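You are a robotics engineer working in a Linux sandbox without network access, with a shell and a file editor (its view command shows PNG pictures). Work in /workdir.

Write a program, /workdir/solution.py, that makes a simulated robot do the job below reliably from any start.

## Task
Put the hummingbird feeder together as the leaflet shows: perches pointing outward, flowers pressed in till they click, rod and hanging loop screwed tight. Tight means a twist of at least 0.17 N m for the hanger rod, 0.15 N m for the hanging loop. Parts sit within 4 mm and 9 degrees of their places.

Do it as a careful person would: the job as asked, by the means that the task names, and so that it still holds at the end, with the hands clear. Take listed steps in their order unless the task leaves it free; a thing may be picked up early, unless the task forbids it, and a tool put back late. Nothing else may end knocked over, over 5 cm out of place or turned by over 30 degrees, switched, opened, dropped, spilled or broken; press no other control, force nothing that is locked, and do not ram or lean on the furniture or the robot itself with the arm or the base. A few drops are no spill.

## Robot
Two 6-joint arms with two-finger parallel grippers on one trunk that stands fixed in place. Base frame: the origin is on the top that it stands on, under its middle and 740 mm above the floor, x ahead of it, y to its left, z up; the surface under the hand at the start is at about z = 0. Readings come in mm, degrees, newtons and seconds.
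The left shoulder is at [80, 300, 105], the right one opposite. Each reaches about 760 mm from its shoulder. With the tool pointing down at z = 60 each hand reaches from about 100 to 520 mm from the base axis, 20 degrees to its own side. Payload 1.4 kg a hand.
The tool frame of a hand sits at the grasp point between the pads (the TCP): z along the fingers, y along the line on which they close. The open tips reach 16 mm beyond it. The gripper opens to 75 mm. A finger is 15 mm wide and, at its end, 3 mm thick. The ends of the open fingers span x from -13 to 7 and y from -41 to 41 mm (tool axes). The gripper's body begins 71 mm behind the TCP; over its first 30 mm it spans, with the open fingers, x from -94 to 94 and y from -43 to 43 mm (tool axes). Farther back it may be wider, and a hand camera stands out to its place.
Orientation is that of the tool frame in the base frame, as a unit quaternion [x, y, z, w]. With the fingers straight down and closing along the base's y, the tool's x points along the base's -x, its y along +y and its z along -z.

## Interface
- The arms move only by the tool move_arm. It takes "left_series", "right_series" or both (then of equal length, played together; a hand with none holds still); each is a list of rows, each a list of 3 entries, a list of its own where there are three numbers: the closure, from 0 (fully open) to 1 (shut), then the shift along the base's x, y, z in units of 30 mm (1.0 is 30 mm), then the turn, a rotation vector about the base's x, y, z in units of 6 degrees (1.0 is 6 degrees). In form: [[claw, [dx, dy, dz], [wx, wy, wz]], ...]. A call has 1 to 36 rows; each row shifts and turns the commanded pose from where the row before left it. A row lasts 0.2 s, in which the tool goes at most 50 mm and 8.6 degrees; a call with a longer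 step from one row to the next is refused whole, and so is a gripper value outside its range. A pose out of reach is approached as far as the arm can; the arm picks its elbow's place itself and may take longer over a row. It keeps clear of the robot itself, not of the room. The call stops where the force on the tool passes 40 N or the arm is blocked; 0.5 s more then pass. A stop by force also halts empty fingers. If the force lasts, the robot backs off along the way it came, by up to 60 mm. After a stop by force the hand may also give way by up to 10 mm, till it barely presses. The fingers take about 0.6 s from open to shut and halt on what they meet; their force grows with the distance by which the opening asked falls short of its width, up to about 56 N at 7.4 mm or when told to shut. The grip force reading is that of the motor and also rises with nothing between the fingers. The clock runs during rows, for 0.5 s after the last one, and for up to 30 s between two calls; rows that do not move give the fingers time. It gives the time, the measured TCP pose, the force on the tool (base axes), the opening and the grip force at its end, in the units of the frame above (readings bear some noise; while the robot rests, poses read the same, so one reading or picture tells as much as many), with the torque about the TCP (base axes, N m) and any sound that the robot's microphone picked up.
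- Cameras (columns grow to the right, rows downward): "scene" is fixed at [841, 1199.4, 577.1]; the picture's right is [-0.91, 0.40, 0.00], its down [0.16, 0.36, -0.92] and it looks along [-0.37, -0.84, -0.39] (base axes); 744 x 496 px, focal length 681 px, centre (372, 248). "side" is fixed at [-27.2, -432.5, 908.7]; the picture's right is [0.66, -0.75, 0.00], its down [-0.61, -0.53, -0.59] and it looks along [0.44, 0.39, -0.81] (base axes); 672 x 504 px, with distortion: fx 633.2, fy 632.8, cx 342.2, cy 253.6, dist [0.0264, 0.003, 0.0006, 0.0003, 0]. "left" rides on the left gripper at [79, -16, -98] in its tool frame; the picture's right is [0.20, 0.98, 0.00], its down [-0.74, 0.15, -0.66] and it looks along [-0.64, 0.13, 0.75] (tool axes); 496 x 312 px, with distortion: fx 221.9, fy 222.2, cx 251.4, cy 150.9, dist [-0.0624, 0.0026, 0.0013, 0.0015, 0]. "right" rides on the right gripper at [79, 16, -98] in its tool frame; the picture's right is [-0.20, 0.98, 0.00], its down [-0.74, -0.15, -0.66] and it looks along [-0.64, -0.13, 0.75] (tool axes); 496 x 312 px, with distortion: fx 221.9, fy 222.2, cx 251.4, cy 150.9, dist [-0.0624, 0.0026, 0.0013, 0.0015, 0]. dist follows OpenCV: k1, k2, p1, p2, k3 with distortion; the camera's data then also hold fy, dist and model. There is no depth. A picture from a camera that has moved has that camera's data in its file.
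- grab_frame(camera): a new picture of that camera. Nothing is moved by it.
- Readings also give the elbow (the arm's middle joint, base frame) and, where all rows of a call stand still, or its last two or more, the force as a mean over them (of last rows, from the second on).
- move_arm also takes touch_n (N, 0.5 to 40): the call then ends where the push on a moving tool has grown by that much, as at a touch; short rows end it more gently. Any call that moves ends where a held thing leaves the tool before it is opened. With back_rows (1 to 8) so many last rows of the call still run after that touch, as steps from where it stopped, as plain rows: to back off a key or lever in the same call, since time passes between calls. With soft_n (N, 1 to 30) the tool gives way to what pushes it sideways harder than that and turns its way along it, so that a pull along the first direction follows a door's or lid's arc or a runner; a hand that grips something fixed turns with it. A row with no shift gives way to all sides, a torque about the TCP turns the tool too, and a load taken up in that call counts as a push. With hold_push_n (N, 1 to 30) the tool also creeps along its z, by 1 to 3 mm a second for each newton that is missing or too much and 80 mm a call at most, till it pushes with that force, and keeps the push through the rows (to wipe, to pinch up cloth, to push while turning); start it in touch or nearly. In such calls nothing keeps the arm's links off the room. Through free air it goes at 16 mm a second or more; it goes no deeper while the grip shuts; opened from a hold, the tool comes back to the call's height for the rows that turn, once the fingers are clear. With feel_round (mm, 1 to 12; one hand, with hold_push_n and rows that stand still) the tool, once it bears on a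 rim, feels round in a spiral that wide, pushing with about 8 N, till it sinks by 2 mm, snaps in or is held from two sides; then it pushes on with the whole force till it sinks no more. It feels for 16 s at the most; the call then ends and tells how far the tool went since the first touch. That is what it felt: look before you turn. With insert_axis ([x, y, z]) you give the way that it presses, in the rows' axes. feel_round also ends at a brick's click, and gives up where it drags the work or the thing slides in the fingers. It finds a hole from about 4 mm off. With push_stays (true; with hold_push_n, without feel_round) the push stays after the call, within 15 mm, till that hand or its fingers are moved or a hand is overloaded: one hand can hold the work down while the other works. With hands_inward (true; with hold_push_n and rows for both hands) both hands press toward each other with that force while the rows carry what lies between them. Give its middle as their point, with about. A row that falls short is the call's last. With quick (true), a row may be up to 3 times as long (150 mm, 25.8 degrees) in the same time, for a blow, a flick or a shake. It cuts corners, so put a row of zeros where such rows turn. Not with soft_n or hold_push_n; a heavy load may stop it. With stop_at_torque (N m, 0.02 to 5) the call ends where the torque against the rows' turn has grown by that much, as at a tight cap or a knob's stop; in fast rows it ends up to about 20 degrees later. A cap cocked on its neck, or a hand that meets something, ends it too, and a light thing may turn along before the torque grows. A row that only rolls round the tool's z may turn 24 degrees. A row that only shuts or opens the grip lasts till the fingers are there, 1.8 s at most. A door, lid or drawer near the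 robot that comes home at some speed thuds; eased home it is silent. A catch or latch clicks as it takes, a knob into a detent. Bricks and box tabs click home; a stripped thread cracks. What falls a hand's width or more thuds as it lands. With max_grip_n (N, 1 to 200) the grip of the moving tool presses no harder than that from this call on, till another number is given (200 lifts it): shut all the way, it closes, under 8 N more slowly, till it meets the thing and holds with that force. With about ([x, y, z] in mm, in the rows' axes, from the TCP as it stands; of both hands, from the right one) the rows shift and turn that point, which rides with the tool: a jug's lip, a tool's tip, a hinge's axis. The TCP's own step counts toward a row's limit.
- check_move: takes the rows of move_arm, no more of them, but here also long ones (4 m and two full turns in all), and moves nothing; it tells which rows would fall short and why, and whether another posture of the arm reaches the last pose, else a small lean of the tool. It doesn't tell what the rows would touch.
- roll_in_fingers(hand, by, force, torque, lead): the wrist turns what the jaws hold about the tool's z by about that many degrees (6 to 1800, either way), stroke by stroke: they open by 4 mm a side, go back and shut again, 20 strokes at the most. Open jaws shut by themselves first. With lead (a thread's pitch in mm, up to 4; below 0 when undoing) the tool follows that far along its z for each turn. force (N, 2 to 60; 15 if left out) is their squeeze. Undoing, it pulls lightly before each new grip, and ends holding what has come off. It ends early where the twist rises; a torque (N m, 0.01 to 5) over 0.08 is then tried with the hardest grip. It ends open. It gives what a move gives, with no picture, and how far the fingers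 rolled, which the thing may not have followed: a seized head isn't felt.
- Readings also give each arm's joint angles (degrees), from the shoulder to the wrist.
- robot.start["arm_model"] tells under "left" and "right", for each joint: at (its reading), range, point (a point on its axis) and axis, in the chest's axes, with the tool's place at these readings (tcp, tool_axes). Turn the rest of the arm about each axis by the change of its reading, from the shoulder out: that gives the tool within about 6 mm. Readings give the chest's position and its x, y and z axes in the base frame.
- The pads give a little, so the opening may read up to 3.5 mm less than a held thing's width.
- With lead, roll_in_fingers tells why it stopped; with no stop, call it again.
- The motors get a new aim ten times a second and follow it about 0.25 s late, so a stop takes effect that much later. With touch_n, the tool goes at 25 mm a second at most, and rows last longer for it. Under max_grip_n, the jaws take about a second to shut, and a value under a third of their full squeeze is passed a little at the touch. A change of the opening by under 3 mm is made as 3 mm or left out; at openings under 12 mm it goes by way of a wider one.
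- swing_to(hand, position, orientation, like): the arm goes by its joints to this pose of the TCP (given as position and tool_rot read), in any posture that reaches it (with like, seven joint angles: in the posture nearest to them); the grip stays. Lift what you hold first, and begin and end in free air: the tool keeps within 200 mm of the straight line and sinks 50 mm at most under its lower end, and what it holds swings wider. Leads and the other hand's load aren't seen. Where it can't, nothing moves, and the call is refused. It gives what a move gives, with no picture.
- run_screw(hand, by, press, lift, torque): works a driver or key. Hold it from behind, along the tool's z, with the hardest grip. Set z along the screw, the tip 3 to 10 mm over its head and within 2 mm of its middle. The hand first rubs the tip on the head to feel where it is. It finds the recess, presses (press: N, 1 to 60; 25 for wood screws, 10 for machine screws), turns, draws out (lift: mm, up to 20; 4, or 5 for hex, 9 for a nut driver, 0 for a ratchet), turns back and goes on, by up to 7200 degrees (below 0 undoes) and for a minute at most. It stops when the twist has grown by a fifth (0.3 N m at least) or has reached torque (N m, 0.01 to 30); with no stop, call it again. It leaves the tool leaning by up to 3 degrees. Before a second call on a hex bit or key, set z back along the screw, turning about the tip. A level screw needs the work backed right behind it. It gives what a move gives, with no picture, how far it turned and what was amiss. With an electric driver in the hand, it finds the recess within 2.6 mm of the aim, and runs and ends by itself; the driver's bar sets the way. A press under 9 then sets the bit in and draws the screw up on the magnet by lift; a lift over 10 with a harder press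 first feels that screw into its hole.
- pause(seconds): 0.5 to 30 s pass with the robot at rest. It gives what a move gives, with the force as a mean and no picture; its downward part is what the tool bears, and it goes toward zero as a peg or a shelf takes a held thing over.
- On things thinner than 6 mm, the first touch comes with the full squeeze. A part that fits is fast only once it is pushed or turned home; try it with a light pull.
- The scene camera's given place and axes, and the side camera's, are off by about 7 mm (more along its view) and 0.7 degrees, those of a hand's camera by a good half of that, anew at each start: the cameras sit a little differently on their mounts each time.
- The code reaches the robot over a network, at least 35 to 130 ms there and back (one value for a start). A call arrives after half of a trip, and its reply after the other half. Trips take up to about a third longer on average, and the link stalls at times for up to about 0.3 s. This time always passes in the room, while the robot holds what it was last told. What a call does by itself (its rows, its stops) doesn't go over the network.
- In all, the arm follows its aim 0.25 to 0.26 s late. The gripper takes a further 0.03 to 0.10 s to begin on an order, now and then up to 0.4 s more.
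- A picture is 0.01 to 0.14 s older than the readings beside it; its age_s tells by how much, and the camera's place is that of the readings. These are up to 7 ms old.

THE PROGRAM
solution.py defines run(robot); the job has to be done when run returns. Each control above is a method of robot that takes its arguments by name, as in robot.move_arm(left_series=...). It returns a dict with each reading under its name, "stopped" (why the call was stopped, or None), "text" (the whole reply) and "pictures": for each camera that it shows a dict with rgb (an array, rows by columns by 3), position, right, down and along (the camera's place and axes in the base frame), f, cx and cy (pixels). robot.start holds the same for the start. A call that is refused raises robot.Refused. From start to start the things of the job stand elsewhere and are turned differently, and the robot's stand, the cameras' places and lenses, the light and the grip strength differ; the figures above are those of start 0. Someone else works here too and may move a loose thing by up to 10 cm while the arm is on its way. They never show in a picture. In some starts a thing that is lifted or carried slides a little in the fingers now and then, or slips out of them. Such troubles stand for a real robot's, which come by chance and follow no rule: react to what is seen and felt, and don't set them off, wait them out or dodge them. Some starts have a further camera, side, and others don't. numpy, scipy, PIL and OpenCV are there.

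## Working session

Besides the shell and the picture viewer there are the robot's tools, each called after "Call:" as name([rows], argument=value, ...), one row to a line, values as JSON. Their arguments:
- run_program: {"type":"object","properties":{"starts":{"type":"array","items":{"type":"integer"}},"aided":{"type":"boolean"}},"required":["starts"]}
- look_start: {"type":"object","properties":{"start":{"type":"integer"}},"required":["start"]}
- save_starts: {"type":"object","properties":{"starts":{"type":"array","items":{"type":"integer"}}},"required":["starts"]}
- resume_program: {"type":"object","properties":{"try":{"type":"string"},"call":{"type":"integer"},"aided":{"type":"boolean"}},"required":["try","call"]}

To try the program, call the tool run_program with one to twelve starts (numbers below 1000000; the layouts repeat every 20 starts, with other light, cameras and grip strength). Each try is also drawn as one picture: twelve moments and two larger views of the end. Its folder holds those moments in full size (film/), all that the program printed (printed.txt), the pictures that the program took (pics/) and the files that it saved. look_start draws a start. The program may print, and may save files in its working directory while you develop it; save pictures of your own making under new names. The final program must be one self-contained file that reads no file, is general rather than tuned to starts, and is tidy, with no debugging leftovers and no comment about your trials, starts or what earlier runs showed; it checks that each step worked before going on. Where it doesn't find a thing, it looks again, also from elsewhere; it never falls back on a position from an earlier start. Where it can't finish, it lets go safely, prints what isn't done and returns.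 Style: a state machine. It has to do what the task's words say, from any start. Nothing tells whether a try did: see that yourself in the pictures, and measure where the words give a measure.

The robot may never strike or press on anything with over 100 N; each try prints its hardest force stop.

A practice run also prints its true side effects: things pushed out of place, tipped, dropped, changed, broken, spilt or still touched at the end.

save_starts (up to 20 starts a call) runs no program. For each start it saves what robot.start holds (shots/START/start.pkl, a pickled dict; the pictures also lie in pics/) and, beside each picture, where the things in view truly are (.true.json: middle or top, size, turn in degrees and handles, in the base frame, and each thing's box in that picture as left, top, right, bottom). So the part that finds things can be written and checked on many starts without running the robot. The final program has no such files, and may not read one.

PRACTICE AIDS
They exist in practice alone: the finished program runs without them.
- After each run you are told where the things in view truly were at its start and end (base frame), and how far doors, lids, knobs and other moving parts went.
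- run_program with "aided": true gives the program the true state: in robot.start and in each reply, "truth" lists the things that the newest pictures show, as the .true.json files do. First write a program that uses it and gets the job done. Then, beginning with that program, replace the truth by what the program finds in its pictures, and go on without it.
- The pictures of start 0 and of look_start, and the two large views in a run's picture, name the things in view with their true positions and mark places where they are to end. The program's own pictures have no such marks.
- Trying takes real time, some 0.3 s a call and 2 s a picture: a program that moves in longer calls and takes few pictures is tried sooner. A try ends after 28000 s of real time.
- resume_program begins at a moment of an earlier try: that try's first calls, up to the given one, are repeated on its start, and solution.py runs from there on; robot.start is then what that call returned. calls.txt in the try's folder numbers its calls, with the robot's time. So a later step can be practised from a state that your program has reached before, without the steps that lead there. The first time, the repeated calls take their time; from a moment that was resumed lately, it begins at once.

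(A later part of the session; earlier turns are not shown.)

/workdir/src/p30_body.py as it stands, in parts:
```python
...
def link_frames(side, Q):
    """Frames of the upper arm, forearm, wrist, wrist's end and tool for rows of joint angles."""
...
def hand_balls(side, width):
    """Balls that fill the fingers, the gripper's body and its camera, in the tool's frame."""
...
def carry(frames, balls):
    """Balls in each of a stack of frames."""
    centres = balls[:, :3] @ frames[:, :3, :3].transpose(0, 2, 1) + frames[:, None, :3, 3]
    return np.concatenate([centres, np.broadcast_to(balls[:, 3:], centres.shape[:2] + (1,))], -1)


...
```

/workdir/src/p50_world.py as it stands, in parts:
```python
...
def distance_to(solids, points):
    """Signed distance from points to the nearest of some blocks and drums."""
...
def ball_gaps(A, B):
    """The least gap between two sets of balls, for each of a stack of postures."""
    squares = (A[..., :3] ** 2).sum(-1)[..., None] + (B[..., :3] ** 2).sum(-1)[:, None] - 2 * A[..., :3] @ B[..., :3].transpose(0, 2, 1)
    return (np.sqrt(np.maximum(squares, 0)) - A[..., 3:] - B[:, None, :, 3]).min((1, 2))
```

```bash
cd /workdir && cat tmp/h.py tmp/ed.py tmp/brief.py tmp/s10.py tmp/s11.py; cat tmp/replay.py
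```

```text
# dev harness around Job: logging, state pickles, overlay pictures
from xlib import *
import dev,io,traceback,resource
T0=time.time()
STATES='begin decide find_basin calibrate_arms take_stock search find_feeder_again choose_site choose_part approach grasp lay_down line_up enter push_home press_flower check_part take_thread screw tighten inspect recover'.split()
def statics():
    D={}
    for n,v in vars(dev).items():
        if isinstance(v,Kind): D['K'+n]=v
    for nm,G in (('F',FIRM_GRIPS),('L',LOOSE_GRIPS)):
        for k,L in G.items():
            for i,g in enumerate(L): D[f'G{nm}{k.name}{i}']=g
    return D
def save_job(job,name):
    D={id(v):k for k,v in statics().items()};D[id(job.robot)]='robot'
    class P(pickle.Pickler):
        def persistent_id(s,o): return D.get(id(o))
    d={k:v for k,v in job.__dict__.items() if not callable(v) or k=='robot'}
    if len(d['views'])>3: d['views']=[]
    R=[a.reply for a in job.arms]
    for a in job.arms: a.reply={k:v for k,v in a.reply.items() if k!='pictures'}
    for v in d['views']: v._maps={}
    with open(name,'wb') as f: P(f).dump(d)
def load_job(robot,name):
    D=statics();D['robot']=robot
    class U(pickle.Unpickler):
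        def persistent_load(s,k): return D[k]
    job=Job(robot);job.__dict__.update(U(open(name,'rb')).load());return job
class Rob(Counted):
    clock=0
    def __getattr__(s,k):
        def f(**a):
            s.n+=1;s.last=getattr(s.r,k)(**a)
            s.clock=s.last.get('clock',s.clock)
            if s.last.get('truth'): s.truth=s.last['truth']
            if s.last.get('heard'): log('  heard',s.last['heard'])
            if s.last.get('stopped'): log('  STOP',s.last['stopped'][:100],*[(s.last[h+'_wrist_force'],s.last[h+'_ft_torque'],s.last[h+'_joint angles']) for h in('left','right') if h+'_series' in a])
            if [k for k in s.last if 'out of reach' in k]: log('  SHORT',*[(s.last[h+'_position'],s.last[h+'_joint angles']) for h in('left','right') if h+'_series' in a])
            return s.last
        return f
LOGF=None
def log(*a):
    print(*a,file=LOGF,flush=True)
FITS={};CUR=['',0];VREC=[]
def hook(job,robot):
    _fit=dev.fit
    def fit(views,mesh,T,*a,**k):
        f=_fit(views,mesh,T,*a,**k)
        if CUR[0] not in('find_basin','calibrate_arms','take_stock') and views:
            for v in views[:3]:
                if hasattr(v,'n'): FITS.setdefault(v.n,[v,CUR[0],{}])[2][len(mesh.V)]=(mesh,f.T,f.score)
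            c=(mesh.V.min(0)+mesh.V.max(0))/2
            log('    fit',names.get(id(mesh),'asm'),'v%s'%[getattr(v,'n',0) for v in views],'s %.2f seen %d'%(f.score,f.seen),'d',(difference(f.T,T,c)*[1,1,1,57.3,57.3,57.3]).round(1))
        return f
    names={id(k.mesh):k.name for k in KN.values()};dev.fit=fit
    _look=World.look
    def look(s,arm):
        v=_look(s,arm);v.n=robot.n;VREC.append(dict(n=v.n,state=CUR[0],side=arm.side,bent=v.bent,opening=v.opening,mate=v.mate,T=v.T,white=v.white));return v
    World.look=look
    def wrap_(cls,name,after):
        g=getattr(cls,name)
        def w(s,*a,**k):
            r=g(s,*a,**k);after(s,r,*a,**k);return r
        setattr(cls,name,w)
    def hgt(arm):
        return ' h %.1f'%job.height(arm) if CUR[0] in('enter','push_home') and arm.load else ''
    wrap_(Arm,'grip',lambda s,r,w,q=200:log('   grip',round(w),'->',s.width,'g',s.reply[s.name+'_grasp_force']))
    wrap_(Arm,'hover',lambda s,r,T,tip,*a:log('   hover miss',s.miss(tip,apply(T,tip))[:2].round(1),'n',robot.n,hgt(s)))
    wrap_(Arm,'nod',lambda s,r,tip,h:log('   nod to %.1f at %.1f'%(h,apply(s.pose,tip)[2]),'F',s.felt[:3].round(1),hgt(s)))
    wrap_(Arm,'press',lambda s,r,f,*a:log('   press',f,'F',s.felt[:3].round(1),hgt(s)))
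    wrap_(Arm,'stir',lambda s,r,*a:log('   stir',a,'F',s.felt[:3].round(1),hgt(s)))
    wrap_(Arm,'line',lambda s,r,T,*a,**k:log('   line err',(s.pose-T)[:3,3].round(1),'F',s.felt[:3].round(1),hgt(s)))
    wrap_(Job,'swing',lambda s,r,to,*a,**k:log('   swing to %.0f at %.0f'%(to/DEG,s.stroke.now()/DEG),'F',s.stroke.arm.felt[:3].round(1),'Mz %.2f'%s.stroke.arm.felt[5],'z %.1f'%s.stroke.arm.pose[2,3],'off',(apply(s.stroke.arm.pose@inv(s.stroke.tool),np.zeros(3))-s.hub())[:2].round(1),s.stroke.arm.name[0],'lean %d'%(np.arccos(-s.stroke.tool[2,2])/DEG)))
    wrap_(Job,'measure',lambda s,r,arm,d:log('   rel',(inv(s.goal())@arm.pose@arm.hold)[:3,3].round(1),(rotvec((inv(s.goal())@arm.pose@arm.hold)[:3,:3])/DEG).round(1),'miss',arm.miss(arm.hold[:3,3],s.goal(s.step.touch)[:3,3])[:2].round(1)))
    _cc=Job.cross_check
    def cc(s,arm,own):
        b=s.feeder.T.copy();_cc(s,arm,own);log('   cross',(s.feeder.T-b)[:3,3].round(1),'sights',*[unit(apply(arm.pose,arm.hold[:3,3])-(a.pose@a.mount)[:3,3]).round(1) for a in (arm,s.world.other(arm))])
    Job.cross_check=cc
    def state(name):
        g=getattr(Job,name)
        def w(s):
            if name=='decide': return g(s)
            CUR[0]=name;t=time.process_time();tiles()
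            log('%s call %d t %.0f'%(name,robot.n,robot.clock))
            if name not in('begin','find_basin','calibrate_arms','take_stock'): save_job(s,f'st/{robot.n}_{name}.pkl')
            try: r=g(s)
            except (Trouble,robot.Refused) as e: log('  TROUBLE',e);raise
            m=s.move
            if name in('choose_part','choose_site') and m.arm: log('  plan',m.thing.kind.name,m.thing.centre.round(),m.thing.T[2,:3],m.arm.name,'mount' if m.mounts else 'lay','w',m.grip.width,'cost %.1f'%m.cost,'tilts %d %d'%tuple(np.arccos(-(T@m.tool)[2,2])/DEG for T in (m.thing.T,m.goal)),'to',m.goal[:3,3].round())
            if name=='take_stock': log('  stock',[(k.name,len(s.world.all(k))) for k,n in WANTED+[(TRAY,1),(BOARD,1),(LEAFLET,1)] if len(s.world.all(k))!=n],'leads',s.leads)
            if name=='tighten' and 'truth' in robot.__dict__: robot.grab_frame(camera='scene')
            if name in('check_part','tighten','lay_down') or name=='screw':
                th=m.thing;c=apply(th.T,TC[th.kind.name]);L=[t for t in getattr(robot,'truth',[]) if KN.get(t['name']) is th.kind] if 'truth' in robot.__dict__ else []
                if L: t_=min(L,key=lambda t:norm(c-t['centre']));log('  truth',t_['centre'],t_['yaw'],t_['tilt'],'mine',c.round(1),yaws(robot) if name in('screw','tighten') else '')
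            if time.process_time()-t>3: log('  cpu %.0f'%(time.process_time()-t))
            if STOP and STOP(s,name): return None
            return r
        w.__name__=name;setattr(Job,name,w)
    for n in STATES:
        if hasattr(Job,n): state(n)
def yaws(robot):
    Y={k:[t['yaw'] for t in robot.truth if k in t['name']] for k in('rod','loop','basin')}
    if not(Y['rod'] and Y['basin']): return ''
    return 'rod-basin %.0f loop-rod %.0f basin %.0f'%((Y['rod'][0]-Y['basin'][0])%360,(Y['loop'][0]-Y['rod'][0])%360 if Y['loop'] else -1,Y['basin'][0])
STOP=None
TILES={}
def tiles():
    for n,(v,st_,D) in sorted(FITS.items()):
        L=sorted(D.values(),key=lambda d:len(d[0].V));small=L[0]
        TILES[n]=label(overlay(v,[(m,T) for m,T,_ in L],half=None if len(L)==1 else 95,size=240,centre=None if len(L)==1 else v.project(apply(small[1],small[0].V.mean(0)))[0]),'%d %s '%(n,st_[:6])+' '.join('%.2f'%d[2] for d in L))
    FITS.clear()
def pictures():
    tiles();P=[TILES[n] for n in sorted(TILES)]
    for k in range(0,len(P),40): mont(P[k:k+40],'m%d.png'%(k//40),8)
    pickle.dump(TILES,open('tiles.pkl','wb'))
def main(robot,resume=None,stop=None,script=None):
    global LOGF,STOP
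    LOGF=open('log.txt','w');STOP=stop;os.makedirs('st',exist_ok=True);robot=Rob(robot)
    if resume:
        f=glob.glob(f'/workdir/runs/{resume[0]}_start*/st/{resume[1]}_{resume[2]}.pkl') if '_' not in resume[0] else [f'/workdir/runs/{resume[0]}/st/{resume[1]}_{resume[2]}.pkl']
        job=load_job(robot,f[0]);robot.n=resume[1];Job.begin=lambda s:getattr(s,resume[2])
    else: job=Job(robot)
    hook(job,robot)
    try: script(job,robot) if script else job.run()
    except Exception: log(traceback.format_exc());print(traceback.format_exc()[-700:])
    finally:
        log('end call %d t %.0f cpu %.0f wall %.0f mem %.0f'%(robot.n,robot.clock,time.process_time(),time.time()-T0,resource.getrusage(resource.RUSAGE_SELF).ru_maxrss/1024));pickle.dump(VREC,open('vrec.pkl','wb'));pictures()
def sub(p,*pairs):
    p='/workdir/src/'+p;import glob;p=glob.glob(p+'*')[0];s=open(p).read()
    for a,b in zip(pairs[::2],pairs[1::2]):
        assert s.count(a)==1,(s.count(a),a)
        s=s.replace(a,b)
    open(p,'w').write(s)
def body(p,start,end,new):
    import glob;p=glob.glob('/workdir/src/'+p+'*')[0];s=open(p).read()
    a=s.index(start);b=s.index(end,a+1) if end else len(s)
    open(p,'w').write(s[:a]+new+s[b:])
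import sys,re
# compact story of a log
for d in sys.argv[1:]:
    print('==',d);line='';hov=0
    for l in open(f'/workdir/runs/{d}/log.txt'):
        w=l.split()
        if not w: continue
        if w[0]=='plan':
            print(line);m=re.search(r'(left|right) (mount|lay) w ([\d.]+) cost ([\d.inf]+) tilts (\d+) (\d+)',l);line='%s %s %s %s w%s c%s t%s/%s:'%(call,w[1],m[1][0],m[2],m[3],m[4],m[5],m[6])
        elif l[0]!=' ' and len(w)>2 and w[1]=='call':
            call=w[2];st=w[0]
            if st in('search','line_up','find_feeder_again','recover','inspect'): line+=' '+{'search':'S','line_up':'L','find_feeder_again':'FF','recover':'R','inspect':'I'}[st]
            if st=='screw': line+='s'
            if st=='take_thread': line+=' T'
            if st=='end': line+=' '+l.strip()
        elif w[0]=='cross' and st=='line_up': line+='W'
        elif w[0]=='press' and st=='press_flower' and w[1]!='0': line+=' P%s'%w[1]
        elif w[0]=='hover': line+='h'
        elif w[0]=='nod' and st=='enter': line+='[%s]'%w[-1]
        elif w[0]=='stir': line+='~%s'%w[-1]
        elif w[0]=='press' and st=='push_home' and w[1]!='0': line+=' p%s=%s'%(w[1],w[-1])
        elif w[0]=='heard': line+=' <%s>'%' '.join(w[1:])
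        elif w[0]=='TROUBLE': line+=' !!(%s @%s)'%(' '.join(w[1:])[:90],call)
        elif w[0]=='truth' and st=='tighten': line+=' {%s}'%l[l.find('rod-basin'):].strip()
        elif w[0]=='swing' and st=='tighten': line+=' %s:%s'%(w[4],w[w.index('Mz')+1])
        elif w[0]=='STOP' and st in('screw','tighten'): line+='|'
        elif w[0]=='Traceback': line+=' TRACEBACK'
    print(line)
from replay import *
for a in sys.argv[1:]:
    run,name=a.split(':');job=job_of(run,name);t=time.time()
    job.choose_part();m=job.move
    print(a,m.thing.kind.name,m.thing.centre.round(),m.thing.T[2,:3].round(2),m.arm.name,'mount' if m.mounts else 'lay','w',m.grip.width,'cost %.1f'%m.cost,'tilts %d %d'%tuple(np.arccos(-(T@m.tool)[2,2])/DEG for T in (m.thing.T,m.goal)),'to',m.goal[:3,3].round(),'up',m.goal[2,:3].round(2),'q',(m.arm.reach(m.thing.T@m.tool)/DEG).round(),'%.1fs'%(time.time()-t))
from replay import *
def colgap(side,q):
    F=link_frames(side,q);B=[carry(f,b)[0] for f,b in zip(F,LINK_BALLS+[hand_balls(side,40)])]
    return [round(float((distance_to(STAND[:2],b[:,:3])-b[:,3]).min())) for b in B]
def rad(q): return 20+264*np.sin(q[1])+FOREARM*np.sin(q[1]+q[2]-FOREARM_BEND)+74*np.sin(q[1]+q[2]+q[3])
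import re
for run in('052_start36','052_start21','052_start42','052_start63'):
    L=open(f'/workdir/runs/{run}/log.txt').read().split('\n');n=0
    for l,nx in zip(L,L[1:]):
        if 'SHORT' in l and n<(12 if '21' in run else 1):
            n+=1;p,j=eval(l.split('SHORT')[1]);side=1 if 'left' in nx else -1
            q=np.array([-j[0]*side,j[1],j[3],j[4],(j[5]-90)*side,j[6]*side])*DEG
            print(run,side,(q/DEG).round(),'fk',forward(side,q)[:3,3].round(),p,'gaps',colgap(side,q),'r %.0f'%rad(q))
G=[]
for f in glob.glob('/workdir/runs/04[489]_*/vrec.pkl')+glob.glob('/workdir/runs/052_*/vrec.pkl'):
    for r in pickle.load(open(f,'rb')): G.append((min(colgap(r['side'],r['bent'])),colgap(r['side'],r['bent']),round(rad(r['bent'])),f.split('/')[3],r['n'],r['state'],(r['bent']/DEG).round()))
G.sort(key=lambda g:g[0]);print(len(G))
for g in G[:60:3]: print(g[1:])
print(np.percentile([g[0] for g in G],[1,2,5,10,25]))
G.sort(key=lambda g:g[2])
for g in G[:8]: print(g[1:])
print(np.percentile([g[2] for g in G],[0.5,1,2,5,10]))
# offline: rebuild logged views
from h import *
from PIL import Image
def view_of(run,n,job):
    rec=[r for r in pickle.load(open(f'/workdir/runs/{run}/vrec.pkl','rb')) if r['n']==n][0]
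    arm=[a for a in job.arms if a.side==rec['side']][0];mate=job.world.other(arm)
    P=sorted([x for x in glob.glob(f'/workdir/runs/{run}/pics/*.png') if int(os.path.basename(x).split('_')[0])>0],key=lambda x:int(os.path.basename(x).split('_')[0]))
    G=[int(l.split()[0]) for l in open(f'/workdir/runs/{run}/calls.txt') if 'grab_frame' in l][-len(P):];f=P[G.index(n)];assert arm.name in f
    pic=json.load(open(f[:-4]+'.json'));pic['rgb']=np.array(Image.open(f).convert('RGB'))
    v=View(pic);v.arm,v.bent,v.opening,v.mate,v.white=arm,rec['bent'],rec['opening'],rec['mate'],rec['white']
    for a,b in ((arm,rec['bent']),(mate,rec['mate'])):
        for _ in range(3): a.read=a.read+b-a.bent
    arm.width=rec['opening'];v.n=n
    return job.world.frame(v)
def views_in(run,a,b): return [r['n'] for r in pickle.load(open(f'/workdir/runs/{run}/vrec.pkl','rb')) if a<=r['n']<=b]
def job_of(run,name): return load_job(Mock(int(run.split('start')[1])%20),f'/workdir/runs/{run}/st/{name}.pkl')
```

```bash
cd /workdir/tmp && time python s11.py 2>&1 | tail -60
```

```text
052_start36 -1 [ 89.  22.  65.  77. -26.  56.] fk [106. 102. 187.] [171.8, 91.7, 218.4] gaps [119, -2, 33, 37, 8] r 380
052_start21 1 [-88.  26.  96.  63.  28. -80.] fk [109. -48.  24.] [185.9, -49.7, 63.9] gaps [102, 3, 37, 33, -15] r 371
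052_start21 1 [-88.  26.  96.  63.  28. -80.] fk [109. -49.  23.] [185.9, -49.7, 63.8] gaps [102, 3, 37, 33, -15] r 371
052_start21 1 [-88.  24.  98.  61.  26. -83.] fk [107. -47.  26.] [185.7, -46.7, 65.1] gaps [111, 8, 34, 31, -8] r 364
052_start21 1 [-88.  24.  98.  61.  26. -83.] fk [107. -47.  26.] [185.7, -46.7, 65.1] gaps [111, 8, 34, 31, -8] r 364
052_start21 1 [-88.  23.  99.  60.  27. -85.] fk [107. -46.  25.] [185.6, -45.9, 65.5] gaps [114, 5, 29, 26, -10] r 359
052_start21 1 [-88.  23.  99.  60.  27. -85.] fk [107. -46.  25.] [185.6, -45.9, 65.5] gaps [114, 5, 29, 26, -10] r 359
052_start21 1 [-89.  22. 101.  59.  27. -87.] fk [104. -44.  25.] [181.7, -44.6, 65.6] gaps [119, 1, 22, 20, -11] r 354
052_start21 1 [-89.  22. 101.  59.  27. -87.] fk [104. -44.  25.] [181.7, -44.6, 65.6] gaps [119, 1, 22, 20, -11] r 354
052_start21 -1 [ 30. -32. 152.  35. -21. -24.] fk [ 252. -280.   37.] [240.5, -248.6, 25.5] gaps [205, 219, 230, 225, 232] r 153
052_start42 1 [-43. -26.  45.  67.  16. 106.] fk [228. 260. 620.] [190.0, 185.0, 621.2] gaps [203, 275, 236, 232, 210] r 3
052_start63 1 [ -4. -32.  55.  61. -40.  57.] fk [202. 212. 576.] [151.3, 158.8, 571.5] gaps [207, 233, 235, 221, 179] r -5
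5130
([71, -13, 63, 61, 55], 418, '052_start42', 285, 'approach', array([ 92.,  34.,  73.,  74., -20., -85.]))
([191, 47, 49, 51, -1], 264, '048_start14', 846, 'screw', array([-79.,  -3.,  93.,  78.,  37., -72.]))
([191, 48, 51, 52, 1], 265, '048_start14', 836, 'screw', array([-79.,  -4.,  94.,  78.,  37., -72.]))
([191, 50, 52, 53, 2], 264, '048_start14', 856, 'screw', array([-79.,  -4.,  94.,  77.,  37., -72.]))
([147, 3, 14, 12, 69], 335, '052_start21', 854, 'push_home', array([-88.,  15., 105.,  57.,  58.,  92.]))
([151, 4, 14, 13, 69], 335, '052_start21', 837, 'enter', array([-88.,  14., 103.,  59.,  57.,  93.]))
([153, 5, 15, 13, 69], 334, '052_start21', 831, 'line_up', array([-88.,  14., 101.,  63.,  57.,  93.]))
([162, 6, 15, 14, 74], 322, '048_start17', 640, 'enter', array([ 87.,  12., 107.,  57., -60., -89.]))
([196, 68, 10, 48, 7], 179, '044_start5', 206, 'lay_down', array([-105.,  -16.,  150.,   35.,   45.,   98.]))
([114, 7, 41, 41, 45], 379, '052_start21', 165, 'approach', array([ 88.,  23.,  89.,  64., -18., -99.]))
([130, 8, 26, 20, 70], 343, '049_start7', 671, 'check_part', array([ 87.,  19.,  93.,  79., -54., -78.]))
([120, 8, 33, 30, 43], 362, '052_start21', 428, 'line_up', array([-88.,  22.,  95.,  66.,  27.,  84.]))
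([160, 10, 19, 18, 76], 327, '048_start17', 650, 'check_part', array([ 87.,  12., 102.,  63., -59., -89.]))
([173, 72, 86, 87, 17], 338, '044_start1', 368, 'line_up', array([-74.,  11., 102.,  53.,  24., -62.]))
([117, 17, 62, 70, 120], 407, '048_start13', 67, 'calibrate_arms', array([-86.,  23.,  83.,  48.,  48., 109.]))
([139, 18, 33, 30, 80], 340, '049_start7', 640, 'line_up', array([ 85.,  18.,  95.,  74., -52., -83.]))
([130, 19, 36, 31, 81], 343, '049_start7', 666, 'push_home', array([ 85.,  20.,  98.,  71., -54., -81.]))
([150, 20, 37, 37, 57], 350, '044_start7', 47, 'calibrate_arms', array([  85.,   15.,   90.,   67.,  -24., -110.]))
([167, 72, 87, 88, 22], 341, '044_start1', 377, 'enter', array([-75.,  12., 103.,  50.,  25., -64.]))
([166, 73, 88, 89, 23], 342, '044_start1', 383, 'enter', array([-74.,  13., 103.,  51.,  24., -65.]))
[ 20.29  31.    51.    75.   113.  ]
([211, 238, 152, 163, 117], 56, '048_start17', 598, 'line_up', array([-101.,  -66.,  139.,   51.,   42.,   90.]))
([211, 238, 152, 163, 117], 56, '048_start17', 602, 'enter', array([-101.,  -66.,  139.,   51.,   42.,   90.]))
([211, 238, 152, 163, 117], 56, '048_start17', 607, 'enter', array([-101.,  -66.,  139.,   51.,   42.,   90.]))
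([210, 231, 146, 161, 115], 59, '049_start7', 595, 'line_up', array([-108.,  -62.,  135.,   57.,   50.,   83.]))
([210, 231, 146, 161, 115], 59, '049_start7', 601, 'enter', array([-108.,  -62.,  135.,   57.,   50.,   83.]))
([210, 231, 146, 161, 115], 59, '049_start7', 604, 'enter', array([-108.,  -62.,  135.,   57.,   50.,   83.]))
([210, 231, 146, 161, 115], 59, '049_start7', 608, 'enter', array([-108.,  -62.,  135.,   57.,   50.,   83.]))
([210, 231, 146, 161, 115], 59, '049_start7', 611, 'enter', array([-108.,  -62.,  135.,   57.,   50.,   83.]))
[ 94.   110.   124.58 174.45 203.  ]
real	0m3.927s
user	0m4.269s
sys	0m0.098s
```

```bash
cd /workdir/tmp && grep -n "SHORT" -B6 -A3 ../runs/052_start21/log.txt | tail -40 | cut -c1-220; cat > s15.py <<'E'
from replay import *
def own(side,q):
    F=link_frames(side,q);B=[carry(f,b) for f,b in zip(F,LINK_BALLS+[hand_balls(side,40)])]
    rest=np.concatenate(B[2:],1);rest=rest[:,rest[0,:,3]>8]
    return round(float(ball_gaps(rest,B[0])[0])), round(float((distance_to(STAND[2:],rest[0,:,:3])-rest[0,:,3]).min()))
G=[]
for f in glob.glob('/workdir/runs/04[489]_*/vrec.pkl')+glob.glob('/workdir/runs/052_*/vrec.pkl'):
    for r in pickle.load(open(f,'rb')): G.append((own(r['side'],r['bent']),f.split('/')[3],r['n'],r['state'],(r['bent']/DEG).round()))
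for k in (0,1):
    G.sort(key=lambda g:g[0][k])
    for g in G[:36:3]: print(g)
    print(np.percentile([g[0][k] for g in G],[0.5,1,2,5,10]))
E
python s15.py
```

```text
381-   press 0 F [-1.2  0.2 15.6] 
--
393-   rel [ 0.7 -1.  15.8] [-0.5 -0.7  0. ] miss [-0.3 -0.2]
394-   nod to 33.0 at 34.2 F [-0.   2.1  0.4]  h 4.8
395-push_home call 433 t 1005
396-   line err [-0.2 -0.4  2.3] F [-1.8 -0.7  3.7]  h 2.3
397-   press 3 F [-0.2 -0.1  2.3]  h 3.0
398-   press 9 F [-0.3  1.5  7.3]  h 3.0
399:  SHORT ([185.6, -45.9, 65.5], [88.3, 23.2, 0.0, 99.3, 60.2, 117.2, -85.0])
400-  TROUBLE the left arm was stopped: left hand out of reach, approached as far as the arm can
401-recover call 437 t 1011
402:  SHORT ([185.6, -45.9, 65.5], [88.3, 23.2, 0.0, 99.3, 60.2, 117.1, -85.0])
403-  TROUBLE the left arm was stopped: left hand out of reach, approached as far as the arm can
404-recover call 438 t 1012
405-   press 0 F [-0.6 -0.1 13.1] 
--
417-   rel [ 0.4 -1.  14.4] [-0.5 -0.2 -0.6] miss [-0.6 -0.1]
418-   nod to 33.0 at 33.3 F [-0.3  1.7  0.8]  h 4.0
419-push_home call 449 t 1028
420-   line err [-0.2 -0.2  1.8] F [-1.4 -0.3  3.7]  h 1.8
421-   press 3 F [-0.4 -0.9  2.7]  h 2.7
422-   press 9 F [-0.1 -0.7  8.2]  h 2.8
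423:  SHORT ([181.7, -44.6, 65.6], [88.9, 21.9, 0.0, 101.2, 59.0, 117.4, -86.6])
424-  TROUBLE the left arm was stopped: left hand out of reach, approached as far as the arm can
425-recover call 453 t 1034
426:  SHORT ([181.7, -44.6, 65.6], [88.9, 21.9, 0.0, 101.2, 59.0, 117.4, -86.6])
427-  TROUBLE the left arm was stopped: left hand out of reach, approached as far as the arm can
428-recover call 454 t 1035
429-   press 0 F [-0.2 -0.4 11.2] 
--
867-   grip 32 -> 31.4 g 0.0
868-    fit loop v[780] s 0.95 seen 382 d [-1.   0.2  0.7 -1.3  1.7  0.1]
869-grasp call 780 t 1723
870-   grip 32 -> 31.4 g 0.1
871-   line err [-0.8  1.1 -2.1] F [-0.3 -0.   1.2] 
872-    fit loop v[783, 780] s 0.93 seen 850 d [-1.2  0.5  0.3  0.2  0.6  0.1]
873:  SHORT ([240.5, -248.6, 25.5], [29.5, -31.6, 0.0, 152.2, 35.3, 111.3, 23.7])
874-  TROUBLE the right arm was stopped: right hand out of reach, approached as far as the arm can
875-recover call 784 t 1728
876-   press 0 F [-0.1  0.2  0.3] 
((8, 44), '044_start0', 253, 'grasp', array([-22.,  14., 122.,  77.,   1.,   5.]))
((10, 65), '052_start40', 176, 'approach', array([-22.,  10., 118.,  83.,  -0.,   5.]))
((13, 23), '044_start5', 203, 'grasp', array([-10.,  -1., 127.,  69.,  -1.,  -5.]))
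((16, 43), '044_start5', 196, 'approach', array([-10.,  -3., 122.,  75.,  -1.,  -5.]))
((18, 15), '049_start5', 133, 'grasp', array([-57.,  -9., 134.,  66.,   8.,  29.]))
((19, 12), '048_start17', 353, 'grasp', array([ 21., -20., 136.,  46.,  -8.,  18.]))
((19, 6), '052_start42', 257, 'approach', array([ 33., -26., 131.,  52.,  -5.,  13.]))
((21, 11), '052_start63', 168, 'grasp', array([ -1., -24., 142.,  69.,  -5., -41.]))
((22, 21), '044_start1', 248, 'grasp', array([-46.,  -9., 131.,  51.,   3., -13.]))
((22, 16), '044_start5', 372, 'grasp', array([-38., -17., 132.,  50.,  -4.,  16.]))
((22, 13), '052_start63', 173, 'grasp', array([ -2., -24., 138.,  73.,  -4., -43.]))
((23, 13), '044_start3', 187, 'grasp', array([ -1., -23., 142.,  68.,  -5., -42.]))
[22. 26. 38. 62. 93.]
((19, 6), '052_start42', 257, 'approach', array([ 33., -26., 131.,  52.,  -5.,  13.]))
((38, 9), '052_start21', 783, 'grasp', array([ 29., -32., 151.,  37., -21.,  24.]))
((21, 11), '048_start12', 292, 'grasp', array([ 25., -21., 139.,  56.,   4., -22.]))
((28, 11), '048_start12', 145, 'grasp', array([-54., -39., 144.,  59.,  16., -36.]))
((22, 12), '049_start3', 154, 'grasp', array([ -1., -25., 139.,  72.,  -5., -42.]))
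((20, 13), '048_start17', 349, 'grasp', array([ 21., -17., 137.,  44.,  -7.,  17.]))
((23, 13), '044_start3', 187, 'grasp', array([ -1., -23., 142.,  68.,  -5., -42.]))
((19, 14), '048_start2', 158, 'grasp', array([ 30., -16., 135.,  46.,  -2.,  11.]))
((18, 15), '049_start5', 133, 'grasp', array([-57.,  -9., 134.,  66.,   8.,  29.]))
((26, 15), '049_start3', 147, 'approach', array([ -1., -25., 132.,  80.,  -5., -41.]))
((26, 16), '052_start63', 165, 'approach', array([ -0., -24., 132.,  80.,  -5., -40.]))
((23, 17), '049_start4', 248, 'grasp', array([ 15., -16., 135.,  46.,  -4.,  17.]))
[15.   23.29 34.   62.45 96.  ]
```

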